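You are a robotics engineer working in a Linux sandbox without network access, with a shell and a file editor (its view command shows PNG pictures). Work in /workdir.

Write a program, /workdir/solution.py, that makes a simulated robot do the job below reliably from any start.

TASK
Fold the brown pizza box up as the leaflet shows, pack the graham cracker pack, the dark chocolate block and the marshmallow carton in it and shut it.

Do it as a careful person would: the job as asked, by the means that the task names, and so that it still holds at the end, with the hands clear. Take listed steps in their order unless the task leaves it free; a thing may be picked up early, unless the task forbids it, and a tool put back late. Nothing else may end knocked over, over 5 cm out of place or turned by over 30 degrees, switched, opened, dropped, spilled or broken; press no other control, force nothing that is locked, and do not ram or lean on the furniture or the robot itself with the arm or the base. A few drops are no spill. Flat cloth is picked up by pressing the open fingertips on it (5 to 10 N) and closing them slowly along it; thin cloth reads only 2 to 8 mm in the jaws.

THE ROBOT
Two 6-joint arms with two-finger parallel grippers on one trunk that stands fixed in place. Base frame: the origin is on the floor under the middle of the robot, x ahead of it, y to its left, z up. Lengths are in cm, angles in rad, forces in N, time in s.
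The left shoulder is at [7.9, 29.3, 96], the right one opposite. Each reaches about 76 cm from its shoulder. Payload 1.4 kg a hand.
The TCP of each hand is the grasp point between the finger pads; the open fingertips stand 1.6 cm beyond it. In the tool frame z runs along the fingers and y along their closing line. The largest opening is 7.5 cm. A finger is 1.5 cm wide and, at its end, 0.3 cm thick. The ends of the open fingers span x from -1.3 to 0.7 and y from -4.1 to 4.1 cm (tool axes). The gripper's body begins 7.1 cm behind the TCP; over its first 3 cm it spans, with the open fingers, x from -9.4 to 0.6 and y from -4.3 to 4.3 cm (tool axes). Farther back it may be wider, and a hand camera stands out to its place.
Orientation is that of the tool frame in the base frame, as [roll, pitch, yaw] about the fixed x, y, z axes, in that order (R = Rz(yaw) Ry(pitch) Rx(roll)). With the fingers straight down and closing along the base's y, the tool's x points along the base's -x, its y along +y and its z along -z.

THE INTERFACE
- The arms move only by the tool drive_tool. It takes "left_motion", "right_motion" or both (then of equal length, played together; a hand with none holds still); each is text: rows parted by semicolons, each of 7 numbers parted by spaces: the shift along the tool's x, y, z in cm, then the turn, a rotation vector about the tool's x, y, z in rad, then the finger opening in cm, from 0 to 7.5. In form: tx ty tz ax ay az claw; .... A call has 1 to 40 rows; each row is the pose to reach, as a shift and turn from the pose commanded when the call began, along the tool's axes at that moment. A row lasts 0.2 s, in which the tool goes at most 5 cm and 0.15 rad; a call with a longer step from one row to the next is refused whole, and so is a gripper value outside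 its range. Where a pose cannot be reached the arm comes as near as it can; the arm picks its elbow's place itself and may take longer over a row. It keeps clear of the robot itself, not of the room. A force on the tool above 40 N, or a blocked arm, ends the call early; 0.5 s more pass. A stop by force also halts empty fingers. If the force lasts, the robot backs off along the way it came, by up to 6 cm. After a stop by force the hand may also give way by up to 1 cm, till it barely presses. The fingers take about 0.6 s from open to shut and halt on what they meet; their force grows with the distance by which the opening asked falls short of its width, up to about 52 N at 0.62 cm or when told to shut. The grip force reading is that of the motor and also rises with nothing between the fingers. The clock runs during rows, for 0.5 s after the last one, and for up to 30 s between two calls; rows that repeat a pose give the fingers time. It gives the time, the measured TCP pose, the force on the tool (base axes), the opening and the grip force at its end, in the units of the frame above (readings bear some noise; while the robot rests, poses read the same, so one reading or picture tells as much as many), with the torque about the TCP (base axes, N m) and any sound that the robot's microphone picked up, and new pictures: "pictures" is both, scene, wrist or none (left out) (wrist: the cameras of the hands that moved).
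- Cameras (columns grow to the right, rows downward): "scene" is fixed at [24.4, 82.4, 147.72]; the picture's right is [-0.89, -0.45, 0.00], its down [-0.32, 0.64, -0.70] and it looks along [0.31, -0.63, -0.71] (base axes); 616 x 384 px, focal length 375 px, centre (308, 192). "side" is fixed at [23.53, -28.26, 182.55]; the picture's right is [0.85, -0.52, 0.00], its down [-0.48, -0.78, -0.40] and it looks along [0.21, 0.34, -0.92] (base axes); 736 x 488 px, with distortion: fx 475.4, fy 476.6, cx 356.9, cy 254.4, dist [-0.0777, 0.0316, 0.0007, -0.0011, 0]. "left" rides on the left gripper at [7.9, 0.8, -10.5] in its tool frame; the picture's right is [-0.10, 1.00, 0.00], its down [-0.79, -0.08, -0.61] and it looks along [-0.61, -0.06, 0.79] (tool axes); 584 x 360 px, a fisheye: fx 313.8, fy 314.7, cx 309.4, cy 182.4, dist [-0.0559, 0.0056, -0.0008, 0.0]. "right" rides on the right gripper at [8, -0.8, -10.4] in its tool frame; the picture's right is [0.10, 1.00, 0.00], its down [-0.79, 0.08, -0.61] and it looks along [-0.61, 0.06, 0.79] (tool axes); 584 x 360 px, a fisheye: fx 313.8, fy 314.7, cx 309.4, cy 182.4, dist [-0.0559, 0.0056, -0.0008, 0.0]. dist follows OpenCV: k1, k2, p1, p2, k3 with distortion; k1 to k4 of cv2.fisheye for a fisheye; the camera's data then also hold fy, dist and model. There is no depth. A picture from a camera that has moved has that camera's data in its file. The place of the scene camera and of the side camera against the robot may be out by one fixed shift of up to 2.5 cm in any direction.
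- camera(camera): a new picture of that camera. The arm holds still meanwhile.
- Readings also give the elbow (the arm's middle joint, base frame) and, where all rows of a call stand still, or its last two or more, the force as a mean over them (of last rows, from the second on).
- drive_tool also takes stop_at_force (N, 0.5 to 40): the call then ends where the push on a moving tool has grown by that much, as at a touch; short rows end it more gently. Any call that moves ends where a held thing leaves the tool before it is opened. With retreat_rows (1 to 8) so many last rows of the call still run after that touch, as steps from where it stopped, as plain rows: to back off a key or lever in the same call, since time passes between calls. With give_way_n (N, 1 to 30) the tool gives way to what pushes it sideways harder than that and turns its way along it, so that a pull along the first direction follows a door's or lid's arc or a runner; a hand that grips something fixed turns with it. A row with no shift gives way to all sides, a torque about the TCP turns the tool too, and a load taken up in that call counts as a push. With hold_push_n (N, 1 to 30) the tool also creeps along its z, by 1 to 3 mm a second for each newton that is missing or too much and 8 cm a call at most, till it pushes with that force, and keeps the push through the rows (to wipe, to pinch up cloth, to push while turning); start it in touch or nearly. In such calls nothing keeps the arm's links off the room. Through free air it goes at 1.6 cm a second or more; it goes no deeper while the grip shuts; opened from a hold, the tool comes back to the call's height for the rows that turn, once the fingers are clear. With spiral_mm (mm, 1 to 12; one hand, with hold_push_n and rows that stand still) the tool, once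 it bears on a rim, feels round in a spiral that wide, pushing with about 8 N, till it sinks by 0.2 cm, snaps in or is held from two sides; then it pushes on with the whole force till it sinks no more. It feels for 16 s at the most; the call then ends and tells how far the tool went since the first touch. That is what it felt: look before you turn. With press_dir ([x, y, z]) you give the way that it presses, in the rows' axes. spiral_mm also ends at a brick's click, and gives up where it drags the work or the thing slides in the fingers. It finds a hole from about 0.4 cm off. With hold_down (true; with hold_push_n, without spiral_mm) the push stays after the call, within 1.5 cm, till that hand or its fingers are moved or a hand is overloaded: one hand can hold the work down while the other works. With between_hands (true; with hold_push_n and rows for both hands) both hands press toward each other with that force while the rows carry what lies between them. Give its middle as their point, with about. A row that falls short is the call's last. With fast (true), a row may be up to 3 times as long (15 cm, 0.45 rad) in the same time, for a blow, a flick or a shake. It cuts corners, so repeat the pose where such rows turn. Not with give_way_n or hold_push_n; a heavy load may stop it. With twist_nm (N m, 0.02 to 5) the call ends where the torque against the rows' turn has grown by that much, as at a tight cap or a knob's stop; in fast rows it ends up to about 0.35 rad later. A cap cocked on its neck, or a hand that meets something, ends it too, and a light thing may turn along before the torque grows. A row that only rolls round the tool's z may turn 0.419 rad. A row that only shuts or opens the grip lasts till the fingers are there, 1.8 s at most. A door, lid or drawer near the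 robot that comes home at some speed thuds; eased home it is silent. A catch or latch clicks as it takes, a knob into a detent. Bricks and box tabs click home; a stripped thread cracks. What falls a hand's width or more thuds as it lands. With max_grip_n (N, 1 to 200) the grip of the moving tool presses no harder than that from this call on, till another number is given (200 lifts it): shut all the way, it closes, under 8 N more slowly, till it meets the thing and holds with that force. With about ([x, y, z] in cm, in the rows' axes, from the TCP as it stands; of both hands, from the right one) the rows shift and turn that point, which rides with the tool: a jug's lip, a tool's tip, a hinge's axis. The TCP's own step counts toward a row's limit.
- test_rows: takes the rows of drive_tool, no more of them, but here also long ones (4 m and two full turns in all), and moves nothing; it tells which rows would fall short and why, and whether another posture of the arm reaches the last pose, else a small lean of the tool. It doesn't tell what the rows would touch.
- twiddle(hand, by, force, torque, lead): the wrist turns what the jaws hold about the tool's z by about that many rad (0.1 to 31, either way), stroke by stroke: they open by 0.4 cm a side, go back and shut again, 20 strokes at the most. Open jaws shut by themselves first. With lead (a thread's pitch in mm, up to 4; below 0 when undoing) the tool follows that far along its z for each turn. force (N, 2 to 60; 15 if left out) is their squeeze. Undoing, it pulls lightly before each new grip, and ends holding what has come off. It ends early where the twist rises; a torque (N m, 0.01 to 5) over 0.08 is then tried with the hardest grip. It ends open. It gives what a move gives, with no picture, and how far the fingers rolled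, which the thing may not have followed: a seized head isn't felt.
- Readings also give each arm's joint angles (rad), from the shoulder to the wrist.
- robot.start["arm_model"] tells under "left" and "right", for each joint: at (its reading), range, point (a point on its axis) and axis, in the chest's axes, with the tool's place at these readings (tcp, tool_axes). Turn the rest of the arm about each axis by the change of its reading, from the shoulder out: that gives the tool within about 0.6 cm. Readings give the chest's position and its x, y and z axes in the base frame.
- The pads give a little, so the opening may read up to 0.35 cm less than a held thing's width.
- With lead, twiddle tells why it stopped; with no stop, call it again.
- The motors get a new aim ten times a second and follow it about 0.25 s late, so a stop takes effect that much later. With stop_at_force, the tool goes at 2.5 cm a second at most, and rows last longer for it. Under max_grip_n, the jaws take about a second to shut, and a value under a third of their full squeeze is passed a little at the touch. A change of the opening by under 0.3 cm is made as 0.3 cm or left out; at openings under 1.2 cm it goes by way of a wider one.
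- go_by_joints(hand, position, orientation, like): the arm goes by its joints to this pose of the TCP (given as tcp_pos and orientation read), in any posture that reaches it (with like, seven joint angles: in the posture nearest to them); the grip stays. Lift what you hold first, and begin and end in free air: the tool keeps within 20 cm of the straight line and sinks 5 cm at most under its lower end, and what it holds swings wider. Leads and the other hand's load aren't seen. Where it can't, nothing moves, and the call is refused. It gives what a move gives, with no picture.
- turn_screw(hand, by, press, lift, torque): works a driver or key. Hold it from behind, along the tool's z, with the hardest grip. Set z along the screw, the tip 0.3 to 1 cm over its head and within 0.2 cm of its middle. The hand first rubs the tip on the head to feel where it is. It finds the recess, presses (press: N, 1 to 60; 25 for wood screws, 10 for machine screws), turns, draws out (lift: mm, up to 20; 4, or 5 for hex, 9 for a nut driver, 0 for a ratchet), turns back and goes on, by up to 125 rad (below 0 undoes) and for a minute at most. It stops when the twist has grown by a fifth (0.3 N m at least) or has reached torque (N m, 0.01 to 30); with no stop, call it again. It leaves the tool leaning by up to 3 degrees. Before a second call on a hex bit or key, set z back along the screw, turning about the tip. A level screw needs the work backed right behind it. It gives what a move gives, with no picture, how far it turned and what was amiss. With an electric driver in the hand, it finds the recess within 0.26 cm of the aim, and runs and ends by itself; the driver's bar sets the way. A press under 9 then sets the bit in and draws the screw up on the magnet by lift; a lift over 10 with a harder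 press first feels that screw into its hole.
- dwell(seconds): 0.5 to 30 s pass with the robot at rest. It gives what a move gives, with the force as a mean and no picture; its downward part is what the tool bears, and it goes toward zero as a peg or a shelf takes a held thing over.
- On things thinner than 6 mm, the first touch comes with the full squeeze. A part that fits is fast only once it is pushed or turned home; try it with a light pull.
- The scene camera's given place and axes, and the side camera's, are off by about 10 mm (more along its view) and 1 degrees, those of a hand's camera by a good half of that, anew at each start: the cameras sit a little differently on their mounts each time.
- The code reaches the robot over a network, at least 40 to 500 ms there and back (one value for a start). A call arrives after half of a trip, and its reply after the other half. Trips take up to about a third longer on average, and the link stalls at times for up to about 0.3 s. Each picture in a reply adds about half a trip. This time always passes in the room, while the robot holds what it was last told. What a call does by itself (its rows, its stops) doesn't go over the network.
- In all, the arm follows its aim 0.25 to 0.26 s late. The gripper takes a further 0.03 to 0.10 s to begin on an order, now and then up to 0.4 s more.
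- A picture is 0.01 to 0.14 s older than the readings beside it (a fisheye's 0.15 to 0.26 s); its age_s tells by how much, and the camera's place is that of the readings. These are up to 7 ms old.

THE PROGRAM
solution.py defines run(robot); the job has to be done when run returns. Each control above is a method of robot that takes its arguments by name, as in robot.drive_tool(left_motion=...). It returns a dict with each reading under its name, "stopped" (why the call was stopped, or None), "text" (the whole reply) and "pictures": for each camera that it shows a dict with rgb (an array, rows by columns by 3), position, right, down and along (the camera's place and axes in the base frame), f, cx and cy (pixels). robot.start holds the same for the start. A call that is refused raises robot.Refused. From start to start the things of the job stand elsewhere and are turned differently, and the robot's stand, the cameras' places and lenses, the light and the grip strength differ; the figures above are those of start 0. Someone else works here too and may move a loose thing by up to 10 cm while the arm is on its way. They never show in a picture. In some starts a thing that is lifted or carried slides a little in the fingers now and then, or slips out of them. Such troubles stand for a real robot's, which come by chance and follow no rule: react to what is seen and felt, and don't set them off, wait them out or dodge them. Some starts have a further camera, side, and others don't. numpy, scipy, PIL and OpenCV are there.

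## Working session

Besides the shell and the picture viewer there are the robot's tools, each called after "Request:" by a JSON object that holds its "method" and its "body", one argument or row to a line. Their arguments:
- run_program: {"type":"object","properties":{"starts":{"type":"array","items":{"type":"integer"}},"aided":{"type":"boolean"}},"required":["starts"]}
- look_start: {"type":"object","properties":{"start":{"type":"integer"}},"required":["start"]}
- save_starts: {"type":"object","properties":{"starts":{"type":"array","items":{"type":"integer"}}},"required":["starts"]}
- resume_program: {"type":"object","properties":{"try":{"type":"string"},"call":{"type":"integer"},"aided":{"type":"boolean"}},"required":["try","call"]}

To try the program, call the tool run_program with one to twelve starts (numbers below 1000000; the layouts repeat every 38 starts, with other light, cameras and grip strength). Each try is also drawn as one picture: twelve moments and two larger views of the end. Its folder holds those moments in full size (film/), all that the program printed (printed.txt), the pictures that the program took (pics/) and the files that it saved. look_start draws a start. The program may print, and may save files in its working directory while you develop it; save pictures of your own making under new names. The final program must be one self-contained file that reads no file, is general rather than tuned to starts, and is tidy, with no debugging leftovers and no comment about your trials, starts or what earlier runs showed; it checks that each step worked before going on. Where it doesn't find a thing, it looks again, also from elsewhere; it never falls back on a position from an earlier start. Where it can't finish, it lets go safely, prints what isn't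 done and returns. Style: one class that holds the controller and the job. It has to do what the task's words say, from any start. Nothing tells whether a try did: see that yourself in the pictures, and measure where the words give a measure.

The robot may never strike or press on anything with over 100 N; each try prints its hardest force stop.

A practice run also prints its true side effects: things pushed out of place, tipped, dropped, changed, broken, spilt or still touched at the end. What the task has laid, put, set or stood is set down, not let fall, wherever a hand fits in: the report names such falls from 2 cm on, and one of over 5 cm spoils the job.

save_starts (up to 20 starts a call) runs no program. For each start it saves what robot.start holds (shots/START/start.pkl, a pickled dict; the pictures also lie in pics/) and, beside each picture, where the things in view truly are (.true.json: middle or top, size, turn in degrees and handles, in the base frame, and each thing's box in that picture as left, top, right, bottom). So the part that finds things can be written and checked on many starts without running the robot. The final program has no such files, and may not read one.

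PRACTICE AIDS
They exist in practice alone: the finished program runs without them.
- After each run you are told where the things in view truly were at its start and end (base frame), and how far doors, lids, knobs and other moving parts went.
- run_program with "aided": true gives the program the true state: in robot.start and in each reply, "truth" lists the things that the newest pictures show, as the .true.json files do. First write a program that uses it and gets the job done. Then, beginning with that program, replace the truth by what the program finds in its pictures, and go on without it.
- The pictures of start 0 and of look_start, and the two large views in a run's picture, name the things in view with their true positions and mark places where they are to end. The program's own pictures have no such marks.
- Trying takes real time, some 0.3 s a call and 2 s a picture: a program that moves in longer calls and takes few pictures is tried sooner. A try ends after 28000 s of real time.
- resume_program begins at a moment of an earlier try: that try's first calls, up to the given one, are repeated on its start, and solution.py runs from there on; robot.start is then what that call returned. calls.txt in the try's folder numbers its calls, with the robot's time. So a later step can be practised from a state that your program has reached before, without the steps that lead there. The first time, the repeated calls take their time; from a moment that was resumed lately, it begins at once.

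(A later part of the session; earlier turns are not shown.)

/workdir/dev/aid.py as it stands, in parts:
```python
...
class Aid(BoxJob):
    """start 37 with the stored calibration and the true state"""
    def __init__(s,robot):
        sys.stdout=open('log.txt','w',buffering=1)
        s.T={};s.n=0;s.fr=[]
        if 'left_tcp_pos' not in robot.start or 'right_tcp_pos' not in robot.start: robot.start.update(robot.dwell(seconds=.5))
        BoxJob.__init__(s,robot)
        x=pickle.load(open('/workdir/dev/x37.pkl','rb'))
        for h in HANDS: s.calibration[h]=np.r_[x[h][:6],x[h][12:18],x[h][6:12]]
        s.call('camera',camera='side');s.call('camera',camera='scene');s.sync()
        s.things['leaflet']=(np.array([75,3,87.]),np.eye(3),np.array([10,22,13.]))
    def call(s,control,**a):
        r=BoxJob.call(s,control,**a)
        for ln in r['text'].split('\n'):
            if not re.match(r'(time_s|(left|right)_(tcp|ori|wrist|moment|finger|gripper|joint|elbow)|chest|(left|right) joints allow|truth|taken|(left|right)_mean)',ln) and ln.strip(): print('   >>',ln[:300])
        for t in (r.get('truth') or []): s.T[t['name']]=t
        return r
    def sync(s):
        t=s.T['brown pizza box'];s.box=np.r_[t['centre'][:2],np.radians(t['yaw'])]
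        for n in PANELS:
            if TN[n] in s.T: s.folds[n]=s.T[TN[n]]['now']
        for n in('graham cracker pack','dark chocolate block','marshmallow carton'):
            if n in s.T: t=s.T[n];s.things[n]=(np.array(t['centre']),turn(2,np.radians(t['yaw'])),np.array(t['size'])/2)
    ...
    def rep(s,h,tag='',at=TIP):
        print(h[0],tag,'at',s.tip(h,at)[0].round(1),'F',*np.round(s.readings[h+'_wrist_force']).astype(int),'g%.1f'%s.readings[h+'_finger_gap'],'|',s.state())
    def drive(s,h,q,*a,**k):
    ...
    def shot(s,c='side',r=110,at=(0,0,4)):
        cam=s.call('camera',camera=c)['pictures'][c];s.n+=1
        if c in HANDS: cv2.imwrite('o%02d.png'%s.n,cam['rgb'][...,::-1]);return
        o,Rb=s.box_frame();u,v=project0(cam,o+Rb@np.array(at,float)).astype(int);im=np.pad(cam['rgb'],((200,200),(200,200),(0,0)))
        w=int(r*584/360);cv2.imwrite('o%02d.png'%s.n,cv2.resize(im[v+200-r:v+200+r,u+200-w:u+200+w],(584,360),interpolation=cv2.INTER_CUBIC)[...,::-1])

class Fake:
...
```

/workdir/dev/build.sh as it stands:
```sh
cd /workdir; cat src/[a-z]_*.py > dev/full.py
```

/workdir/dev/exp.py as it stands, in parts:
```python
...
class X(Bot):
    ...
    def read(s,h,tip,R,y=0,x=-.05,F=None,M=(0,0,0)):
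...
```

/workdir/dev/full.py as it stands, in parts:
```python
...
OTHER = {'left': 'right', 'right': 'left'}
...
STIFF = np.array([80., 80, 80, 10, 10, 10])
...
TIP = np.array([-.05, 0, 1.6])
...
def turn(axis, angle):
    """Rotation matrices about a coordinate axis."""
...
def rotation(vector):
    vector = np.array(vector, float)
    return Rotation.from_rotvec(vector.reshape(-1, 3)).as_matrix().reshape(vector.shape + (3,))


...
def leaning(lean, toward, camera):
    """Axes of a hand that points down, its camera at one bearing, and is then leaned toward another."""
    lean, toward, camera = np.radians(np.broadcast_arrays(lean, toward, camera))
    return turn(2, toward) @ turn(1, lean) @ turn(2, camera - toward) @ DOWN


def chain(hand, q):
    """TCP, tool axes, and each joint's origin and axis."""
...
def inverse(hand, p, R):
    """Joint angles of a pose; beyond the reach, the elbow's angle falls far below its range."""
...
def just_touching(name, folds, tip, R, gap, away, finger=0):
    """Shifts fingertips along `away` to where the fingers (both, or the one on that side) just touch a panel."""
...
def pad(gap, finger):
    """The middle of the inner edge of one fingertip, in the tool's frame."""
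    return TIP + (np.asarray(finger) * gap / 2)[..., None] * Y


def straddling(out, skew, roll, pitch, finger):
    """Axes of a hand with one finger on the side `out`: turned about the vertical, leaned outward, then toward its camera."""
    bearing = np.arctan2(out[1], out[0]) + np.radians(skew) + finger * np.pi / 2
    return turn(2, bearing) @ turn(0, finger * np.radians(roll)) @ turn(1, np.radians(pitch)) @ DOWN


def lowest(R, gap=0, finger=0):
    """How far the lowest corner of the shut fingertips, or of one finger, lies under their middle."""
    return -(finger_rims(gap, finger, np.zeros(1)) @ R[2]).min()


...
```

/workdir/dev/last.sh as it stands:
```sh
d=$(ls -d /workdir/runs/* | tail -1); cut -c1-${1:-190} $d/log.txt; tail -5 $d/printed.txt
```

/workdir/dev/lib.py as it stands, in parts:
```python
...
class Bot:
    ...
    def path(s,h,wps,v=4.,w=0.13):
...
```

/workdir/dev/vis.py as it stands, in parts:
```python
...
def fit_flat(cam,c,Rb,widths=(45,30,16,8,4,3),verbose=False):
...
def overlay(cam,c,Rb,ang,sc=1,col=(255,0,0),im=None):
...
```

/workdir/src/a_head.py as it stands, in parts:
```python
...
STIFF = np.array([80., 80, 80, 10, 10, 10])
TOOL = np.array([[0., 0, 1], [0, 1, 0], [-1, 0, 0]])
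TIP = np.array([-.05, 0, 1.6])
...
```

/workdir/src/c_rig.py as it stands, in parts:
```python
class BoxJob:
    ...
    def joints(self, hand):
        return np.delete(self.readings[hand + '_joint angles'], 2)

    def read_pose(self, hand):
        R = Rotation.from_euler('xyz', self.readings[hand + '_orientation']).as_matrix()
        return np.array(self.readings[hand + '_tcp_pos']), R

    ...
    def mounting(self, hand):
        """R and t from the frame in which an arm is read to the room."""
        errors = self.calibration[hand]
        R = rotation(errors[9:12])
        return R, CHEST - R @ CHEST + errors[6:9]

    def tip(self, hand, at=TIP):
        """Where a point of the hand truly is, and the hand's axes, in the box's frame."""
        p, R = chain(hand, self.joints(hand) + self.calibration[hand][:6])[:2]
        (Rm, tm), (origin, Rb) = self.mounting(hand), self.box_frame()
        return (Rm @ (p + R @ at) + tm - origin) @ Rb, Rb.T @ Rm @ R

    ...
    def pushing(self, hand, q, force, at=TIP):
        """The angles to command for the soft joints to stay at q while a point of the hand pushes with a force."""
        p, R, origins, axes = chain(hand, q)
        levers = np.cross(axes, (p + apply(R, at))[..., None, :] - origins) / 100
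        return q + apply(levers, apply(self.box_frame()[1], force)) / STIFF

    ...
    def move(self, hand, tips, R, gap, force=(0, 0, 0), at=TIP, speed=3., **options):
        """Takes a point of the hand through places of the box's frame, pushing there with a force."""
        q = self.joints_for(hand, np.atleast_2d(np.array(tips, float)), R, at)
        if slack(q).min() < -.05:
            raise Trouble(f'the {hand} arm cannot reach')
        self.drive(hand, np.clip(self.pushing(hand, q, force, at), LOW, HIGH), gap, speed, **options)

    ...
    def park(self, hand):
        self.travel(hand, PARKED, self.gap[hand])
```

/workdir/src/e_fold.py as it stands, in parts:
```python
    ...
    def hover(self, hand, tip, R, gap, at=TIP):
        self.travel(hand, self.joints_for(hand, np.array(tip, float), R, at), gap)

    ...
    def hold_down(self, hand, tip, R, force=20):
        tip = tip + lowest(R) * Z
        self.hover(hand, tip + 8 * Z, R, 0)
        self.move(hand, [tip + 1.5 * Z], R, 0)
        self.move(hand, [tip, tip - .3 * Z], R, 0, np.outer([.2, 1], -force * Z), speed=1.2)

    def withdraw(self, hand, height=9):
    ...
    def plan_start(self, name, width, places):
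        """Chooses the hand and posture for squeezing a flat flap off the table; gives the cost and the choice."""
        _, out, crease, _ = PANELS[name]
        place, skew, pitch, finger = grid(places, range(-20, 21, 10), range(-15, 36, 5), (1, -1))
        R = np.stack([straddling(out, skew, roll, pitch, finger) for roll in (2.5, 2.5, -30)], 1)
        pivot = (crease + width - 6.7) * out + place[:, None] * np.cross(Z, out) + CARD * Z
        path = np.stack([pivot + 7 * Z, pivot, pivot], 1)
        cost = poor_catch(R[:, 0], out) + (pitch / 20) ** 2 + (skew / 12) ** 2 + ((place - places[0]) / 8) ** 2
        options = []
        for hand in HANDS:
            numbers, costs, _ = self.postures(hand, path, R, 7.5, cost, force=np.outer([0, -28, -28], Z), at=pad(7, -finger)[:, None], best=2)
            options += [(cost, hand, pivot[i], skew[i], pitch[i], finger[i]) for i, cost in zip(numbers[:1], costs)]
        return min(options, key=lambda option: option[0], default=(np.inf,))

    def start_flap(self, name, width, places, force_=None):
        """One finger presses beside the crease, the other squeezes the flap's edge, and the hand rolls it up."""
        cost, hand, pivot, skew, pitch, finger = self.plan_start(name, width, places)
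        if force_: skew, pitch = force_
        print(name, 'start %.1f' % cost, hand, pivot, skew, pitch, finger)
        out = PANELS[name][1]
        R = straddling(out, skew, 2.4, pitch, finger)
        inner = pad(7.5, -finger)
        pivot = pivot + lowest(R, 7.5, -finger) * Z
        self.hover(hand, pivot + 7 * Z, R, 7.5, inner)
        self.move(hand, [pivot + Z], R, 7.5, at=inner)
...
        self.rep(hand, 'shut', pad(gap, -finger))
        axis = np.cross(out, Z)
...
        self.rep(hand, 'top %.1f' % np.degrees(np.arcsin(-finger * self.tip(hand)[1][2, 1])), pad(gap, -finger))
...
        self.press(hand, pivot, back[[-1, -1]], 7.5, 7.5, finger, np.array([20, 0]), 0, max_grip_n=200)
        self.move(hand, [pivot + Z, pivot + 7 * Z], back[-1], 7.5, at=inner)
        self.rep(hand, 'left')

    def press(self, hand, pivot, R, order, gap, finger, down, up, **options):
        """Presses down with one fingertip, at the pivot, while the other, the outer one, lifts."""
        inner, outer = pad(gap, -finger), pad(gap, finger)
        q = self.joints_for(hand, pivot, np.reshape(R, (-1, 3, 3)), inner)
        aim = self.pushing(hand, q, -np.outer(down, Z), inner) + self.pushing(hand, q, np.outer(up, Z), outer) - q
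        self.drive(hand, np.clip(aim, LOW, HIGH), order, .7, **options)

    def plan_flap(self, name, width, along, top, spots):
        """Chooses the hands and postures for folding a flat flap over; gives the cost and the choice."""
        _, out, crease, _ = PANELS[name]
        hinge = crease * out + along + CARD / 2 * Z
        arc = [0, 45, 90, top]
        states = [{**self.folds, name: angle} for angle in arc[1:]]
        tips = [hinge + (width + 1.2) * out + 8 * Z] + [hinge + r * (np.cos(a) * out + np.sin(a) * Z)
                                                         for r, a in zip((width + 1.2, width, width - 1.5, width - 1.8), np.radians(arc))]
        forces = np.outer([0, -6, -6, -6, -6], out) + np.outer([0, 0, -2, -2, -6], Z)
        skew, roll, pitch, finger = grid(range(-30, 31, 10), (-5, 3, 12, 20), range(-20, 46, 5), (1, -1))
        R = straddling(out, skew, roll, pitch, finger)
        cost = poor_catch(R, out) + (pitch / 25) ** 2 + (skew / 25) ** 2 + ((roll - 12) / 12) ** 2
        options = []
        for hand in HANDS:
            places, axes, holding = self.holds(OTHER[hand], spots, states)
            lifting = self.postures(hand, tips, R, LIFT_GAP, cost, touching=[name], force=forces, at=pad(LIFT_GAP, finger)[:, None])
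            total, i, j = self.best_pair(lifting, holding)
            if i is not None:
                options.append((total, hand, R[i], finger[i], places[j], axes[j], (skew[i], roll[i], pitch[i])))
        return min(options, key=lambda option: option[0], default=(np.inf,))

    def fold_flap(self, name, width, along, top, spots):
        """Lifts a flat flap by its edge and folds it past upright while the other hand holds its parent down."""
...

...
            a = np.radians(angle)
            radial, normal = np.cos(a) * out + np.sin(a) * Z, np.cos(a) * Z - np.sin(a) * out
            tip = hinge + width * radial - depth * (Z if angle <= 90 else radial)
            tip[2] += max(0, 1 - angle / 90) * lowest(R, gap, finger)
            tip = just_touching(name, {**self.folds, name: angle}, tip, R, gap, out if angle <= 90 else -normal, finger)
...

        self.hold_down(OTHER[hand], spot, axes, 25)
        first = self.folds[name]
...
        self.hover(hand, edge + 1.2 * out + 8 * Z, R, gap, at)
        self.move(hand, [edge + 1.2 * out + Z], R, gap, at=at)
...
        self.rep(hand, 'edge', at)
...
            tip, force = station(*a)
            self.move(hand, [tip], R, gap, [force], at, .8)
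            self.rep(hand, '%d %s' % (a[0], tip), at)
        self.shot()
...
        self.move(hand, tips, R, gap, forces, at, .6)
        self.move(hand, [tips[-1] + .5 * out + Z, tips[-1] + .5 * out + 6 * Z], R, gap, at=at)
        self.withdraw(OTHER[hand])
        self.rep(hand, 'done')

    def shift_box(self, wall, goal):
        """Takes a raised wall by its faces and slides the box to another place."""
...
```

Request:
{"method": "run_program", "body": {
  "starts": [37],
  "aided": true
}}

```text
start 37: the program ran to its end; ended at 74 s after 36 calls; force stops 0; side effects: none; picture: runs/027_start37/film.png
truly, at the start (base frame, cm): brown pizza box middle [46.6, 2.2, 74.1], turned 2.0 degrees; graham cracker pack middle [22.1, -27.0, 75.1], turned -92.0 degrees; brown pizza box inside top [46.6, 2.4, 74.3], turned 2.0 degrees; dark chocolate block middle [40.6, -22.0, 74.8], turned -162.0 degrees; marshmallow carton middle [40.9, -37.2, 75.3], turned -142.0 degrees; brown pizza box left side middle [35.2, 1.8, 74.1], turned to -0.0 degrees (shut 90.0, open 0.0); brown pizza box left front ear middle [35.6, -9.9, 74.1], turned to -0.0 degrees (shut 90.0, open 0.0); brown pizza box left back ear middle [34.9, 13.6, 74.1], turned to 0.0 degrees (shut 90.0, open 0.0); brown pizza box front wall middle [47.0, -9.7, 74.1], turned to -0.0 degrees (shut 90.0, open 0.0); brown pizza box wall top middle [47.1, -12.8, 74.1], turned to -0.0 degrees (shut 90.0, open 0.0); brown pizza box inner wall middle [47.2, -15.9, 74.1], turned to -0.0 degrees (shut 90.0, open 0.0); brown pizza box back wall middle [46.3, 14.1, 74.1], turned to -0.0 degrees (shut 90.0, open 0.0); brown pizza box left lid wing middle [35.6, 25.5, 74.1], turned to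 0.0 degrees (shut 90.0, open 0.0); brown pizza box right side middle [58.1, 2.5, 74.1], turned to -0.0 degrees (shut 90.0, open 0.0); brown pizza box right front ear middle [58.4, -9.2, 74.1], turned to -0.0 degrees (shut 90.0, open 0.0); brown pizza box lid middle [46.0, 25.5, 74.1], turned to 0.0 degrees (shut 90.0, open 0.0)
truly, at the end (base frame, cm): brown pizza box middle [48.9, 2.2, 74.2], turned 6.0 degrees; graham cracker pack middle [22.1, -27.0, 75.1], turned -92.0 degrees; brown pizza box inside top [48.9, 2.4, 74.3], turned 6.0 degrees; dark chocolate block middle [40.7, -22.3, 74.8], turned -166.0 degrees; marshmallow carton middle [40.9, -37.2, 75.3], turned -142.0 degrees; brown pizza box left side middle [37.6, 1.1, 74.6], turned to 9.8 degrees (shut 90.0, open 0.0); brown pizza box back wall middle [47.7, 14.1, 74.2], turned to -0.0 degrees (shut 90.0, open 0.0); brown pizza box right side middle [60.3, 3.3, 74.2], turned to 0.0 degrees (shut 90.0, open 0.0); brown pizza box left front ear middle [38.8, -10.6, 74.6], turned to 0.0 degrees (shut 90.0, open 0.0); brown pizza box left back ear middle [36.4, 12.8, 74.6], turned to 0.0 degrees (shut 90.0, open 0.0); brown pizza box right back ear middle [59.1, 15.0, 74.2], turned to 0.0 degrees (shut 90.0, open 0.0); brown pizza box front wall middle [50.1, -9.7, 74.2], turned to 0.2 degrees (shut 90.0, open 0.0); brown pizza box right front ear middle [61.4, -8.4, 74.2], turned to 0.1 degrees (shut 90.0, open 0.0); brown pizza box wall top middle [50.4, -12.7, 74.2], turned to 0.0 degrees (shut 90.0, open 0.0); leaflet middle [72.5, 8.0, 87.3], turned -83.0 degrees; brown pizza box inner wall middle [50.7, -15.8, 74.2], turned to 0.0 degrees (shut 90.0, open 0.0)
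truly, parts that move: brown pizza box left side turns from 90 (shut) to 0 (open) degrees: -0 at the start, -0 to 26.4 on the way, 9.8 at the end; brown pizza box left front ear turns from 90 (shut) to 0 (open) degrees: -0 at the start, -0 to -0 on the way, 0 at the end; brown pizza box left back ear turns from 90 (shut) to 0 (open) degrees: 0 at the start, 0 to 0 on the way, 0 at the end; brown pizza box front wall turns from 90 (shut) to 0 (open) degrees: -0 at the start, -0 to 0.2 on the way, 0.2 at the end; brown pizza box wall top turns from 90 (shut) to 0 (open) degrees: -0 at the start, -0 to -0 on the way, 0 at the end; brown pizza box inner wall turns from 90 (shut) to 0 (open) degrees: -0 at the start, -0 to -0 on the way, 0 at the end; brown pizza box back wall turns from 90 (shut) to 0 (open) degrees: -0 at the start, -0 to -0 on the way, -0 at the end; brown pizza box left lid wing turns from 90 (shut) to 0 (open) degrees: 0 at the start, 0 to 0 on the way, 0 at the end
```

```bash
cd /workdir; bash dev/last.sh
```

```text
near side start 0.3 right [-7.45  0.    0.3 ] 0.0 10.0 1.0
r level 1.1 at [-8.2 -0.3 -0. ] F 1 2 20 g7.5 | 46.6 2.2 y2 t0 
r shut at [-8.9 -0.8 -0.6] F 0 1 26 g6.2 | 46.4 2.2 y2 t0 
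r top -21.5 at [-8.3 -0.5 -0.2] F -2 0 26 g6.0 | 46.4 2.1 y2 t0 ns=26
r left at [-12.6  -1.    6.9] F -1 -1 -2 g7.5 | 46.4 2.1 y2 t0 ns=10
near side cost 2.1 right 1.0 [-10.  12.  40.] [3.  0.  0.3] [-0.1   0.56  0.82] [-0.99 -0.03 -0.1 ]
r edge at [-13.8  -0.    0.9] F -5 1 2 g5.1 | 46.5 2.1 y2 t0 ns=7
r 18 [-13.83   0.     1.18] at [-13.6  -0.    1.2] F -6 1 0 g5.1 | 46.5 2.1 y2 t0 ns=9
r 28 [-13.51   0.     2.  ] at [-13.6  -0.    1.8] F -6 0 -2 g5.1 | 46.5 2.1 y2 t0 ns=15
r 45 [-12.54   0.     3.11] at [-13.3  -0.    2.3] F -6 2 -2 g5.1 | 46.5 2.1 y2 t0 ns=22
r 60 [-11.35   0.     3.59] at [-12.6  -0.5   2.7] F -10 -1 -4 g5.1 | 47.1 2.1 y3 t0 ns=24
r 75 [-9.97  0.    3.85] at [-12.5  -0.5   2.6] F -9 -1 0 g5.1 | 47.2 2.1 y3 t0 ns=25
r 90 [-8.8   0.    3.85] at [-12.5  -0.6   2.3] F -12 -1 2 g5.1 | 47.2 2.1 y3 t0 ns=22
r 110 [-7.67  0.    3.73] at [-10.9  -1.2   1.9] F -10 -1 1 g5.1 | 48.9 2.2 y6 t0 ns=14
r 120 [-7.15  0.    3.55] at [-11.1  -1.4   1.5] F -13 -2 2 g5.1 | 48.9 2.2 y6 t0 ns=11
r 135 [-6.39  0.    3.12] at [-11.2  -1.9   0.5] F -13 -4 2 g5.1 | 48.9 2.2 y6 t0 ns=8
r done at [-8.7 -0.6  9.8] F 0 0 0 g5.0 | 48.9 2.2 y6 t0 ns=10
```

```bash
cd /workdir; python3 - <<'E'
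p='src/e_fold.py';s=open(p).read()
a=s.index("        middle = pivot + R @ (TIP - inner)");b=s.index("    def press(")
s=s[:a]+'''        self.press(hand, pivot, [R] * 2, 7.5, 7.5, finger, np.array([3, 25]), np.array([-2, -3]))
        self.rep(hand, 'level %.1f' % np.degrees(np.arcsin(-finger * self.tip(hand)[1][2, 1])), inner)
        self.press(hand, pivot, [R] * 4, 0, 6.7, finger, 27, -2, max_grip_n=14)
        gap = self.readings[hand + '_finger_gap'] + .3
        self.rep(hand, 'shut', pad(gap, -finger))
        axis = np.cross(out, Z)
        rolls = np.array([2, 6, 12, 20, 27, 33.])
        self.press(hand, pivot, rotation(np.outer(np.radians(rolls), axis)) @ R, 0, gap, finger, 28, np.interp(rolls, [0, 12, 25], [0, 3, 4]))
        self.rep(hand, 'top %.1f' % np.degrees(np.arcsin(-finger * self.tip(hand)[1][2, 1])), pad(gap, -finger))
        back = rotation(np.outer(np.radians([28, 23]), axis)) @ R
        self.press(hand, pivot, back, 0, gap, finger, 26, np.array([2, .5]))
        self.rep(hand, 'back')
        self.press(hand, pivot, back[[-1, -1]], 7.5, 7.5, finger, np.array([20, 0]), 0, max_grip_n=200)
        self.move(hand, [pivot + Z, pivot + 7 * Z], back[-1], 7.5, at=inner)
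        self.rep(hand, 'left')

'''+s[b:]
s=s.replace("for roll in (2.5, 2.5, -25)","for roll in (2.5, 2.5, -30)")
a=s.index("        def station(");b=s.index("        self.hold_down(OTHER[hand], spot, axes, 25)")
s=s[:a]+'''        def station(angle, depth, across, up):
            a = np.radians(angle)
            radial, normal = np.cos(a) * out + np.sin(a) * Z, np.cos(a) * Z - np.sin(a) * out
            tip = hinge + width * radial - depth * (Z if angle <= 90 else radial)
            tip[2] += max(0, 1 - angle / 90) * lowest(R, gap, finger)
            tip = just_touching(name, {**self.folds, name: angle}, tip, R, gap, out if angle <= 90 else -normal, finger)
            return tip, up * Z - across * out

'''+s[b:]
a=s.index("        edge = station(first");b=s.index("        self.move(hand, tips, R, gap, forces, at, .6)")
s=s[:a]+'''        bite = min(1.5, width * np.sin(np.radians(first)) - .1)
        edge = station(first, bite, 0, 0)[0]
        self.hover(hand, edge + 1.2 * out + 8 * Z, R, gap, at)
        self.move(hand, [edge + 1.2 * out + Z], R, gap, at=at)
        self.move(hand, [edge + 1.2 * out, edge, edge], R, gap, [0 * Z, -1 * out, Z - 4 * out], at, .8)
        self.rep(hand, 'edge', at)
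        for a in ((first + 8, bite, 6, 3), (first + 20, bite, 7, 3), (55, bite, 7, 1.5), (70, bite, 7, 0), (80, 1.6, 7, -2), (90, 1.9, 7, -2.5), (110, 1.9, 7, -3.5), (top - 15, 1.9, 7, -5), (top, 1.9, 6.5, -7)):
            tip, force = station(*a)
            self.move(hand, [tip], R, gap, [force], at, .8)
            self.rep(hand, '%d %s' % (a[0], tip), at)
        self.shot()
        tips, forces = zip(*[station(angle, 1.9, across, up) for angle, across, up in ((top - 15, 4, -3), (top - 35, 2, -1), (top * .6, .5, 0), (top * .5, 0, 0))])
'''+s[b:]
s=s.replace("(pitch / 35) ** 2 + (skew / 30)","(pitch / 25) ** 2 + (skew / 25)")
open(p,'w').write(s)
E
bash dev/build.sh
```

```text
(no output)
```

Request:
{"method": "run_program", "body": {
  "starts": [37],
  "aided": true
}}

```text
start 37: the program ran to its end; ended at 29 s after 13 calls; force stops 0; side effects: none; picture: runs/028_start37/film.png
truly, at the start (base frame, cm): brown pizza box middle [46.6, 2.2, 74.1], turned 2.0 degrees; graham cracker pack middle [22.1, -27.0, 75.1], turned -92.0 degrees; brown pizza box inside top [46.6, 2.4, 74.3], turned 2.0 degrees; dark chocolate block middle [40.6, -22.0, 74.8], turned -162.0 degrees; marshmallow carton middle [40.9, -37.2, 75.3], turned -142.0 degrees; brown pizza box left side middle [35.2, 1.8, 74.1], turned to -0.0 degrees (shut 90.0, open 0.0); brown pizza box left front ear middle [35.6, -9.9, 74.1], turned to -0.0 degrees (shut 90.0, open 0.0); brown pizza box left back ear middle [34.9, 13.6, 74.1], turned to 0.0 degrees (shut 90.0, open 0.0); brown pizza box front wall middle [47.0, -9.7, 74.1], turned to -0.0 degrees (shut 90.0, open 0.0); brown pizza box wall top middle [47.1, -12.8, 74.1], turned to -0.0 degrees (shut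 90.0, open 0.0); brown pizza box inner wall middle [47.2, -15.9, 74.1], turned to -0.0 degrees (shut 90.0, open 0.0); brown pizza box back wall middle [46.3, 14.1, 74.1], turned to -0.0 degrees (shut 90.0, open 0.0); brown pizza box left lid wing middle [35.6, 25.5, 74.1], turned to 0.0 degrees (shut 90.0, open 0.0); brown pizza box right side middle [58.1, 2.5, 74.1], turned to -0.0 degrees (shut 90.0, open 0.0); brown pizza box right front ear middle [58.4, -9.2, 74.1], turned to -0.0 degrees (shut 90.0, open 0.0); brown pizza box lid middle [46.0, 25.5, 74.1], turned to 0.0 degrees (shut 90.0, open 0.0)
truly, at the end (base frame, cm): brown pizza box middle [45.9, 2.0, 74.2], turned 1.0 degrees; graham cracker pack middle [22.1, -27.0, 75.1], turned -92.0 degrees; brown pizza box inside top [45.9, 2.2, 74.3], turned 1.0 degrees; dark chocolate block middle [40.6, -22.1, 74.8], turned -163.0 degrees; marshmallow carton middle [40.9, -37.2, 75.3], turned -142.0 degrees; brown pizza box left side middle [34.5, 1.9, 74.5], turned to 7.2 degrees (shut 90.0, open 0.0); brown pizza box left front ear middle [34.6, -9.9, 74.5], turned to 0.0 degrees (shut 90.0, open 0.0); brown pizza box front wall middle [46.0, -9.9, 74.2], turned to 0.1 degrees (shut 90.0, open 0.0); brown pizza box wall top middle [46.1, -13.0, 74.2], turned to -0.0 degrees (shut 90.0, open 0.0); brown pizza box left back ear middle [34.3, 13.6, 74.5], turned to 0.0 degrees (shut 90.0, open 0.0); brown pizza box inner wall middle [46.1, -16.1, 74.2], turned to -0.0 degrees (shut 90.0, open 0.0); brown pizza box back wall middle [45.7, 13.9, 74.2], turned to 0.0 degrees (shut 90.0, open 0.0); brown pizza box right side middle [57.3, 2.2, 74.2], turned to 0.0 degrees (shut 90.0, open 0.0); brown pizza box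 right front ear middle [57.4, -9.6, 74.2], turned to 0.0 degrees (shut 90.0, open 0.0); brown pizza box right back ear middle [57.1, 13.9, 74.2], turned to 0.0 degrees (shut 90.0, open 0.0); brown pizza box left lid wing middle [35.2, 25.5, 74.2], turned to 0.2 degrees (shut 90.0, open 0.0)
truly, parts that move: brown pizza box left side turns from 90 (shut) to 0 (open) degrees: -0 at the start, -0 to 7.2 on the way, 7.2 at the end; brown pizza box left front ear turns from 90 (shut) to 0 (open) degrees: -0 at the start, -0 to -0 on the way, 0 at the end; brown pizza box left back ear turns from 90 (shut) to 0 (open) degrees: 0 at the start, 0 to 0 on the way, 0 at the end; brown pizza box front wall turns from 90 (shut) to 0 (open) degrees: -0 at the start, -0 to 0.1 on the way, 0.1 at the end; brown pizza box wall top turns from 90 (shut) to 0 (open) degrees: -0 at the start, -0 to -0 on the way, -0 at the end; brown pizza box inner wall turns from 90 (shut) to 0 (open) degrees: -0 at the start, -0 to -0 on the way, -0 at the end; brown pizza box back wall turns from 90 (shut) to 0 (open) degrees: -0 at the start, -0 to -0 on the way, 0 at the end; brown pizza box left lid wing turns from 90 (shut) to 0 (open) degrees: 0 at the start, 0 to 0.2 on the way, 0.2 at the end
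```

```bash
cd /workdir; bash dev/last.sh
```

```text
near side start 0.8 right [-7.45 -4.    0.3 ] 0.0 10.0 1.0
r level -0.2 at [-8.8 -4.9 -0.4] F 1 0 25 g7.5 | 46.6 2.2 y2 t0 
r shut at [-8.8 -4.9 -0.5] F 0 2 26 g6.1 | 46.5 2.2 y2 t0 
r top -31.9 at [-8.1 -4.5 -0.6] F 2 2 19 g4.2 | 46.5 2.1 y1 t0 ns=7
r back at [-10.4  -4.5   0.2] F 5 3 20 g0.9 | 46.0 2.0 y1 t0 ns=7
r left at [-11.2  -3.9   8.4] F 3 3 -1 g7.5 | 45.9 2.0 y1 t0 ns=7
```

```bash
cd /workdir; cat > solution.py <<'E'
import sys
sys.path.insert(0,'/workdir/dev')
from aid import *
def run(robot):
    b=Aid(robot);D=[];h='right';b.park('left')
    def snap(tag,q):
        r=b.call('camera',camera=h);b.rep(h,tag)
        D.append(dict(tag=tag,cam=r['pictures'][h],q=b.joints(h),pose=b.read_pose(h),aim=inverse(h,*b.aim[h]),box=b.T['brown pizza box'],F=b.readings[h+'_wrist_force']))
    for tip,R,g,at in ((np.array([-7.45,-10,.35]),straddling(-X,0,-10,5,1),7.5,pad(7.5,-1)),(np.array([-9,-12,.55]),leaning(25,180,-90),0,TIP),(np.array([-4,-14,.5]),leaning(20,-60,-150),0,TIP)):
        b.hover(h,tip+7*Z,R,g,at);b.move(h,[tip+.7*Z],R,g,at=at);snap('free',0)
        for F in ((0,0,-4),(0,0,-12),(0,0,-26),(6,0,-26),(-6,0,-26),(0,6,-26),(0,-6,-26),(0,0,-8)):
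            b.move(h,[tip],R,g,[F],at,1.2);snap(str(F),0)
        b.move(h,[tip+.7*Z],R,g,at=at);snap('free',0);b.move(h,[tip+7*Z],R,g,at=at)
    pickle.dump(D,open('load.pkl','wb'))
E
```

```text
(no output)
```

Request:
{"method": "run_program", "body": {
  "starts": [37],
  "aided": true
}}

```text
start 37: the program ran to its end; ended at 84 s after 71 calls; force stops 0; side effects: none; picture: runs/029_start37/film.png
truly, at the start (base frame, cm): brown pizza box middle [46.6, 2.2, 74.1], turned 2.0 degrees; graham cracker pack middle [22.1, -27.0, 75.1], turned -92.0 degrees; brown pizza box inside top [46.6, 2.4, 74.3], turned 2.0 degrees; dark chocolate block middle [40.6, -22.0, 74.8], turned -162.0 degrees; marshmallow carton middle [40.9, -37.2, 75.3], turned -142.0 degrees; brown pizza box left side middle [35.2, 1.8, 74.1], turned to -0.0 degrees (shut 90.0, open 0.0); brown pizza box left front ear middle [35.6, -9.9, 74.1], turned to -0.0 degrees (shut 90.0, open 0.0); brown pizza box left back ear middle [34.9, 13.6, 74.1], turned to 0.0 degrees (shut 90.0, open 0.0); brown pizza box front wall middle [47.0, -9.7, 74.1], turned to -0.0 degrees (shut 90.0, open 0.0); brown pizza box wall top middle [47.1, -12.8, 74.1], turned to -0.0 degrees (shut 90.0, open 0.0); brown pizza box inner wall middle [47.2, -15.9, 74.1], turned to -0.0 degrees (shut 90.0, open 0.0); brown pizza box back wall middle [46.3, 14.1, 74.1], turned to -0.0 degrees (shut 90.0, open 0.0); brown pizza box left lid wing middle [35.6, 25.5, 74.1], turned to 0.0 degrees (shut 90.0, open 0.0); brown pizza box right side middle [58.1, 2.5, 74.1], turned to -0.0 degrees (shut 90.0, open 0.0); brown pizza box right front ear middle [58.4, -9.2, 74.1], turned to -0.0 degrees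 (shut 90.0, open 0.0); brown pizza box lid middle [46.0, 25.5, 74.1], turned to 0.0 degrees (shut 90.0, open 0.0)
truly, at the end (base frame, cm): brown pizza box middle [46.6, 2.2, 74.2], turned 2.0 degrees; graham cracker pack middle [22.1, -27.0, 75.1], turned -92.0 degrees; brown pizza box inside top [46.6, 2.3, 74.3], turned 2.0 degrees; dark chocolate block middle [40.6, -22.0, 74.8], turned -162.0 degrees; marshmallow carton middle [40.9, -37.2, 75.3], turned -142.0 degrees; brown pizza box wall top middle [47.1, -12.8, 74.2], turned to 0.4 degrees (shut 90.0, open 0.0); brown pizza box front wall middle [47.0, -9.8, 74.2], turned to -0.0 degrees (shut 90.0, open 0.0); brown pizza box inner wall middle [47.1, -15.9, 74.2], turned to -0.0 degrees (shut 90.0, open 0.0); brown pizza box left front ear middle [35.6, -9.9, 74.2], turned to 0.0 degrees (shut 90.0, open 0.0); brown pizza box right front ear middle [58.4, -9.3, 74.2], turned to 0.0 degrees (shut 90.0, open 0.0); brown pizza box left side middle [35.2, 1.8, 74.2], turned to 0.0 degrees (shut 90.0, open 0.0); brown pizza box right side middle [58.0, 2.5, 74.2], turned to -0.0 degrees (shut 90.0, open 0.0); brown pizza box back wall middle [46.3, 14.1, 74.2], turned to 0.0 degrees (shut 90.0, open 0.0); brown pizza box left back ear middle [34.9, 13.6, 74.2], turned to 0.0 degrees (shut 90.0, open 0.0); brown pizza box right back ear middle [57.7, 14.3, 74.2], turned to 0.0 degrees (shut 90.0, open 0.0); brown pizza box left lid wing middle [35.6, 25.5, 74.2], turned to 0.0 degrees (shut 90.0, open 0.0)
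truly, parts that move: brown pizza box left side turns from 90 (shut) to 0 (open) degrees: -0 at the start, -0 to -0 on the way, 0 at the end; brown pizza box left front ear turns from 90 (shut) to 0 (open) degrees: -0 at the start, -0.1 to -0 on the way, 0 at the end; brown pizza box left back ear turns from 90 (shut) to 0 (open) degrees: 0 at the start, 0 to 0 on the way, 0 at the end; brown pizza box front wall turns from 90 (shut) to 0 (open) degrees: -0 at the start, -0.1 to -0 on the way, -0 at the end; brown pizza box wall top turns from 90 (shut) to 0 (open) degrees: -0 at the start, -0 to 0.4 on the way, 0.4 at the end; brown pizza box inner wall turns from 90 (shut) to 0 (open) degrees: -0 at the start, -0 to -0 on the way, -0 at the end; brown pizza box back wall turns from 90 (shut) to 0 (open) degrees: -0 at the start, -0 to -0 on the way, 0 at the end; brown pizza box left lid wing turns from 90 (shut) to 0 (open) degrees: 0 at the start, 0 to 0 on the way, 0 at the end
```

```bash
cd /workdir; cat > dev/t21.py <<'E'
from aid import *
import vis,glob
D=pickle.load(open(sorted(glob.glob('/workdir/runs/*/load.pkl'))[-1],'rb'));h='right'
b=BoxJob(Fake());x=pickle.load(open('/workdir/dev/x37.pkl','rb'))[h];b.calibration[h]=np.r_[x[:6],x[12:18],x[6:12]]
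def camof(d,dq):
    p,R=chain(h,d['q']+x[:6]+dq)[:2];Rm,tm=b.mounting(h);p,R=Rm@p+tm,Rm@R;p0,R0=d['pose'];c=dict(d['cam'])
    c['position']=p+R@(R0.T@(c['position']-p0)+x[6:9])
    for k in('right','down','along'): c[k]=R@rotation(x[9:12])@R0.T@d['cam'][k]
    return c,p,R
ims=[]
for d in D:
    c,p,R=camof(d,np.zeros(6));t=d['box'];cm,res,_,cov=vis.fit_flat(c,np.r_[t['centre'][:2],74],turn(2,np.radians(t['yaw'])),(30,16,8,4,3))
    A=lambda c:np.array([c['right'],c['down'],c['along']]).T
    dR=A(cm)@A(c).T;p1=cm['position']+dR@(p-c['position']);R1=dR@R;Rm,tm=b.mounting(h)
    dq=inverse(h,(p1-tm)@Rm,Rm.T@R1)-d['q']-x[:6];tau=(d['aim']-d['q'])*STIFF
    print('%-13s'%d['tag'],'n',np.isfinite(res).sum(),'dtip',(p1+1.6*R1[:,2]-p-1.6*R[:,2]).round(1),'dq',(dq*1000).round().astype(int),'tau',tau.round(1))
    ims.append(vis.overlay(cm,np.r_[t['centre'][:2],74],turn(2,np.radians(t['yaw'])),{}))
cv2.imwrite('/workdir/view/a.png',cv2.resize(np.hstack([ims[3],ims[13],ims[23]]),None,fx=.7,fy=.7)[...,::-1])
E
cd dev; python3 t21.py; cd ..; bash dev/last.sh 70 | head -12
```

```text
free          n 107 dtip [0.3 0.4 0.2] dq [  9  10 -28  17  11   5] tau [ 0.   0.5 -0.1  0.  -0.  -0. ]
(0, 0, -4)    n 106 dtip [0.3 0.3 0.1] dq [  6   8 -23  13  11   4] tau [ 0.   1.6  0.4 -0.1 -0.1 -0. ]
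(0, 0, -12)   n 104 dtip [0.3 0.3 0.3] dq [  7   5 -25  16  14   7] tau [-0.1  4.2  2.3 -0.1 -0.2 -0. ]
(0, 0, -26)   n 103 dtip [0.6 0.3 0.5] dq [  5   0 -28  17  16   6] tau [-0.1  9.2  4.8 -0.2 -0.5 -0.1]
(6, 0, -26)   n 97 dtip [0.3 0.4 0.5] dq [  7   3 -31  28   9   5] tau [-1.4  8.   3.2 -1.4  0.  -0.3]
(-6, 0, -26)  n 106 dtip [1.  0.3 0.5] dq [  0  -3 -27   4  22   5] tau [ 0.5 10.1  6.6  1.  -1.1  0.2]
(0, 6, -26)   n 102 dtip [ 0.4 -0.1  0.5] dq [  1  -1 -21  22  20   8] tau [ 1.5  8.6  3.4 -1.  -1.4 -0.3]
(0, -6, -26)  n 103 dtip [0.7 0.7 0.6] dq [  9  -3 -28   8  10   7] tau [-2.   9.6  6.4  0.6  0.3  0.2]
(0, 0, -8)    n 105 dtip [0.3 0.3 0.2] dq [  8   7 -23  11  14   7] tau [-0.2  3.   1.1 -0.1 -0.2 -0. ]
free          n 111 dtip [0.2 0.3 0.1] dq [  8  11 -24  12   9   6] tau [ 0.  -1.1  1.  -0.2 -0.  -0. ]
free          n 108 dtip [0.2 0.4 0.1] dq [  6   9 -21  13   7   8] tau [ 0.1  0.4 -0.1 -0.   0.  -0. ]
(0, 0, -4)    n 95 dtip [0.2 0.4 0.1] dq [  7   9 -20  13   8   9] tau [-0.1  1.5  0.5  0.  -0.2 -0. ]
(0, 0, -12)   n 96 dtip [0.3 0.3 0.2] dq [  6   6 -21  14  17  10] tau [-0.5  4.1  2.1  0.5 -0.7  0.2]
(0, 0, -26)   n 94 dtip [0.8 0.5 0.6] dq [  6   2 -28   7  27   7] tau [-0.1  8.3  5.2  1.2 -1.7  0.4]
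(6, 0, -26)   n 95 dtip [0.3 0.3 0.4] dq [  9   4 -23  18  22   8] tau [-1.3  7.7  3.3  0.3 -1.2  0.2]
(-6, 0, -26)  n 94 dtip [1.1 0.4 0.8] dq [  1   1 -31   7  34   7] tau [ 0.7  9.2  7.1  2.1 -2.1  0.7]
(0, 6, -26)   n 93 dtip [ 0.6 -0.1  0.4] dq [  0   4 -23  21  27   5] tau [ 1.5  7.8  3.8  0.3 -2.5  0.4]
(0, -6, -26)  n 91 dtip [0.9 0.8 0.7] dq [  9   2 -30   3  29  11] tau [-1.9  9.2  7.   2.1 -0.8  0.4]
(0, 0, -8)    n 93 dtip [0.3 0.4 0.1] dq [  9  10 -21  12  17  11] tau [-0.3  2.9  1.   0.3 -0.4  0.1]
free          n 101 dtip [ 0.1  0.4 -0. ] dq [  7  12 -20  11   6   9] tau [-0.2 -0.3 -0.7  0.  -0.  -0. ]
free          n 225 dtip [ 0.2  0.2 -0. ] dq [  6  11 -22   8   6   3] tau [-0.1  0.2  0.6 -0.  -0.   0. ]
(0, 0, -4)    n 208 dtip [0.2 0.3 0. ] dq [  7  11 -23  10   6   4] tau [ 0.   1.4  0.6 -0.1  0.1 -0. ]
(0, 0, -12)   n 207 dtip [0.2 0.4 0.2] dq [  6   7 -22  12  -1   6] tau [-0.1  4.   2.3 -0.6  0.5 -0.1]
(0, 0, -26)   n 211 dtip [0.2 0.5 0.5] dq [  6   0 -21  14  -5   6] tau [-0.1  9.5  3.9 -1.1  1.2 -0.3]
(6, 0, -26)   n 208 dtip [-0.   0.5  0.4] dq [  7   1 -18  19  -7   6] tau [-1.   8.2  2.4 -2.6  1.4 -0.5]
(-6, 0, -26)  n 208 dtip [0.8 0.3 0.5] dq [  0   0 -29   8  -2   7] tau [ 0.5 10.1  6.5  0.   0.9 -0.2]
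(0, 6, -26)   n 208 dtip [0.3 0.  0.4] dq [ -2   0 -19  16   2   4] tau [ 1.9  8.7  3.9 -1.7  0.3 -0.1]
(0, -6, -26)  n 209 dtip [0.1 0.7 0.5] dq [ 10  -2 -18  12  -9   9] tau [-1.8  9.8  4.6 -0.7  2.2 -0.5]
(0, 0, -8)    n 209 dtip [0.2 0.2 0.1] dq [  3   5 -17   8   0   6] tau [-0.1  3.   0.8 -0.3  0.3 -0.1]
free          n 212 dtip [ 0.3  0.3 -0.1] dq [  5  14 -25   6   5   4] tau [ 0.2 -0.4 -0.9  0.  -0.   0. ]
r free at [-11.1 -10.    1.9] F -2 -1 2 g7.5 | 46.6 2.2 y2 t0 
r (0, 0, -4) at [-11.4 -10.1   1. ] F -3 -2 5 g7.5 | 46.6 2.2 y2 t0 
r (0, 0, -12) at [-11.5 -10.1   0.8] F -2 -1 12 g7.5 | 46.6 2.2 y2 t0 
r (0, 0, -26) at [-11.7 -10.1   0.6] F -1 0 24 g7.5 | 46.6 2.2 y2 t0 
r (6, 0, -26) at [-11.3 -10.2   0.6] F -7 0 23 g7.4 | 46.7 2.2 y2 t0 
r (-6, 0, -26) at [-12.2 -10.1   0.5] F 4 0 24 g7.5 | 46.6 2.2 y2 t0 
r (0, 6, -26) at [-11.6  -9.7   0.6] F 1 -3 24 g7.5 | 46.6 2.2 y2 t0 
r (0, -6, -26) at [-11.8 -10.6   0.5] F -1 7 23 g7.5 | 46.6 2.2 y2 t0 
r (0, 0, -8) at [-11.5 -10.1   0.9] F -4 -3 7 g7.5 | 46.6 2.2 y2 t0 
r free at [-11.3 -10.2   1.5] F -3 -3 0 g7.5 | 46.6 2.2 y2 t0 
r free at [ -9.  -12.    1.3] F 0 1 0 g0.0 | 46.6 2.2 y2 t0 
r (0, 0, -4) at [ -9.7 -12.3   0.3] F -2 -2 5 g0.0 | 46.6 2.2 y2 t0 
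```

View /workdir/view/a.png

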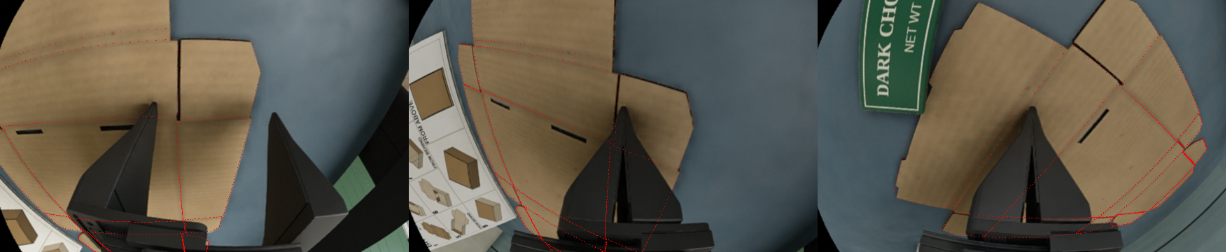

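```bash
cd /workdir; python3 - <<'E'
p='src/c_rig.py';s=open(p).read()
s=s.replace("""        p, R = chain(hand, self.joints(hand) + self.calibration[hand][:6])[:2]
""","""        p, R = chain(hand, self.bent(hand) + self.calibration[hand][:6])[:2]
""")
s=s.replace("    def read_pose(",'''    def bent(self, hand):
        """The joints' readings, with what the gears give under the load behind the motors."""
        q = self.joints(hand)
        return q - FLEX * (inverse(hand, *self.aim[hand]) - q) if hand in self.aim else q

    def read_pose(''')
s=s.replace("force)) / STIFF","force)) * (1 + FLEX) / STIFF")
open(p,'w').write(s)
p='src/a_head.py';s=open(p).read().replace("TOOL = np","FLEX = .1\nTOOL = np");open(p,'w').write(s)
p='src/e_fold.py';s=open(p).read()
a=s.index("        self.move(hand, [pivot + Z], R, 7.5, at=inner)");b=s.index("        self.press(hand, pivot, rotation(np.outer(np.radians(rolls)")
s=s[:a]+'''        self.move(hand, [pivot + Z, pivot - .3 * Z], R, 7.5, at=inner, speed=2)
        pivot[:2] = self.tip(hand, inner)[0][:2]
        rep = lambda tag, gap: self.rep(hand, tag + ' %.1f' % np.degrees(np.arcsin(-finger * self.tip(hand)[1][2, 1])), pad(gap, -finger))
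        rep('land', 7.5)
        self.press(hand, pivot, [R] * 2, 7.5, 7.5, finger, np.array([5, 25]), np.array([-1, -5]))
        rep('level', 7.5)
        self.press(hand, pivot, [R] * 4, 0, 6.8, finger, 27, -5, max_grip_n=14)
        gap = self.readings[hand + '_finger_gap'] + .2
        rep('shut', gap)
        pivot[:2] = self.tip(hand, pad(gap, -finger))[0][:2]
        axis = np.cross(out, Z)
        self.press(hand, pivot, [R] * 5, 0, gap, finger, 28, np.linspace(-5, 0, 5))
        rep('light', gap)
        for rolls in ([2, 6, 12], [20], [26], [32]):
            self.press(hand, pivot, rotation(np.outer(np.radians(rolls), axis)) @ R, 0, gap, finger, 28, np.interp(rolls, [0, 12, 25], [0, 2.5, 3]))
            rep('roll', gap)
'''+s[s.index("        back = rotation("):]
s=s.replace("""        self.move(hand, [tip + 1.5 * Z], R, 0)
        self.move(hand, [tip, tip - .3 * Z], R, 0, np.outer([.2, 1], -force * Z), speed=1.2)
""","""        self.move(hand, [tip + Z, tip - .4 * Z], R, 0, speed=2)
        tip[:2] = self.tip(hand)[0][:2]
        self.move(hand, [tip] * 2, R, 0, np.outer([.2, 1], -force * Z), speed=1.5)
""")
open(p,'w').write(s)
E
bash dev/build.sh; cat > solution.py <<'E'
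import sys
sys.path.insert(0,'/workdir/dev')
from aid import *
def run(robot):
    b=Aid(robot)
    b.start_flap('near side',5.5,(0,-4,4));b.sync()
    if b.folds['near side']<8: return
    b.fold_flap('near side',5.5,0*Y,135,[(3,0,0),(6,0,.3),(4,3,.5),(4,-3,.5)]);b.sync()
    if b.folds['near side']<50: return
    b.shift_box('near side',np.array([37,10,0.]));b.sync()
    b.start_flap('far side',5.5,(0,-4,4));b.sync()
    if b.folds['far side']<8: return
    b.fold_flap('far side',5.5,0*Y,135,[(-1,0,0),(-3,0,.2),(-2,-4,.5),(-2,4,.5)]);b.sync()
    b.shot()
E
```

```text
(no output)
```

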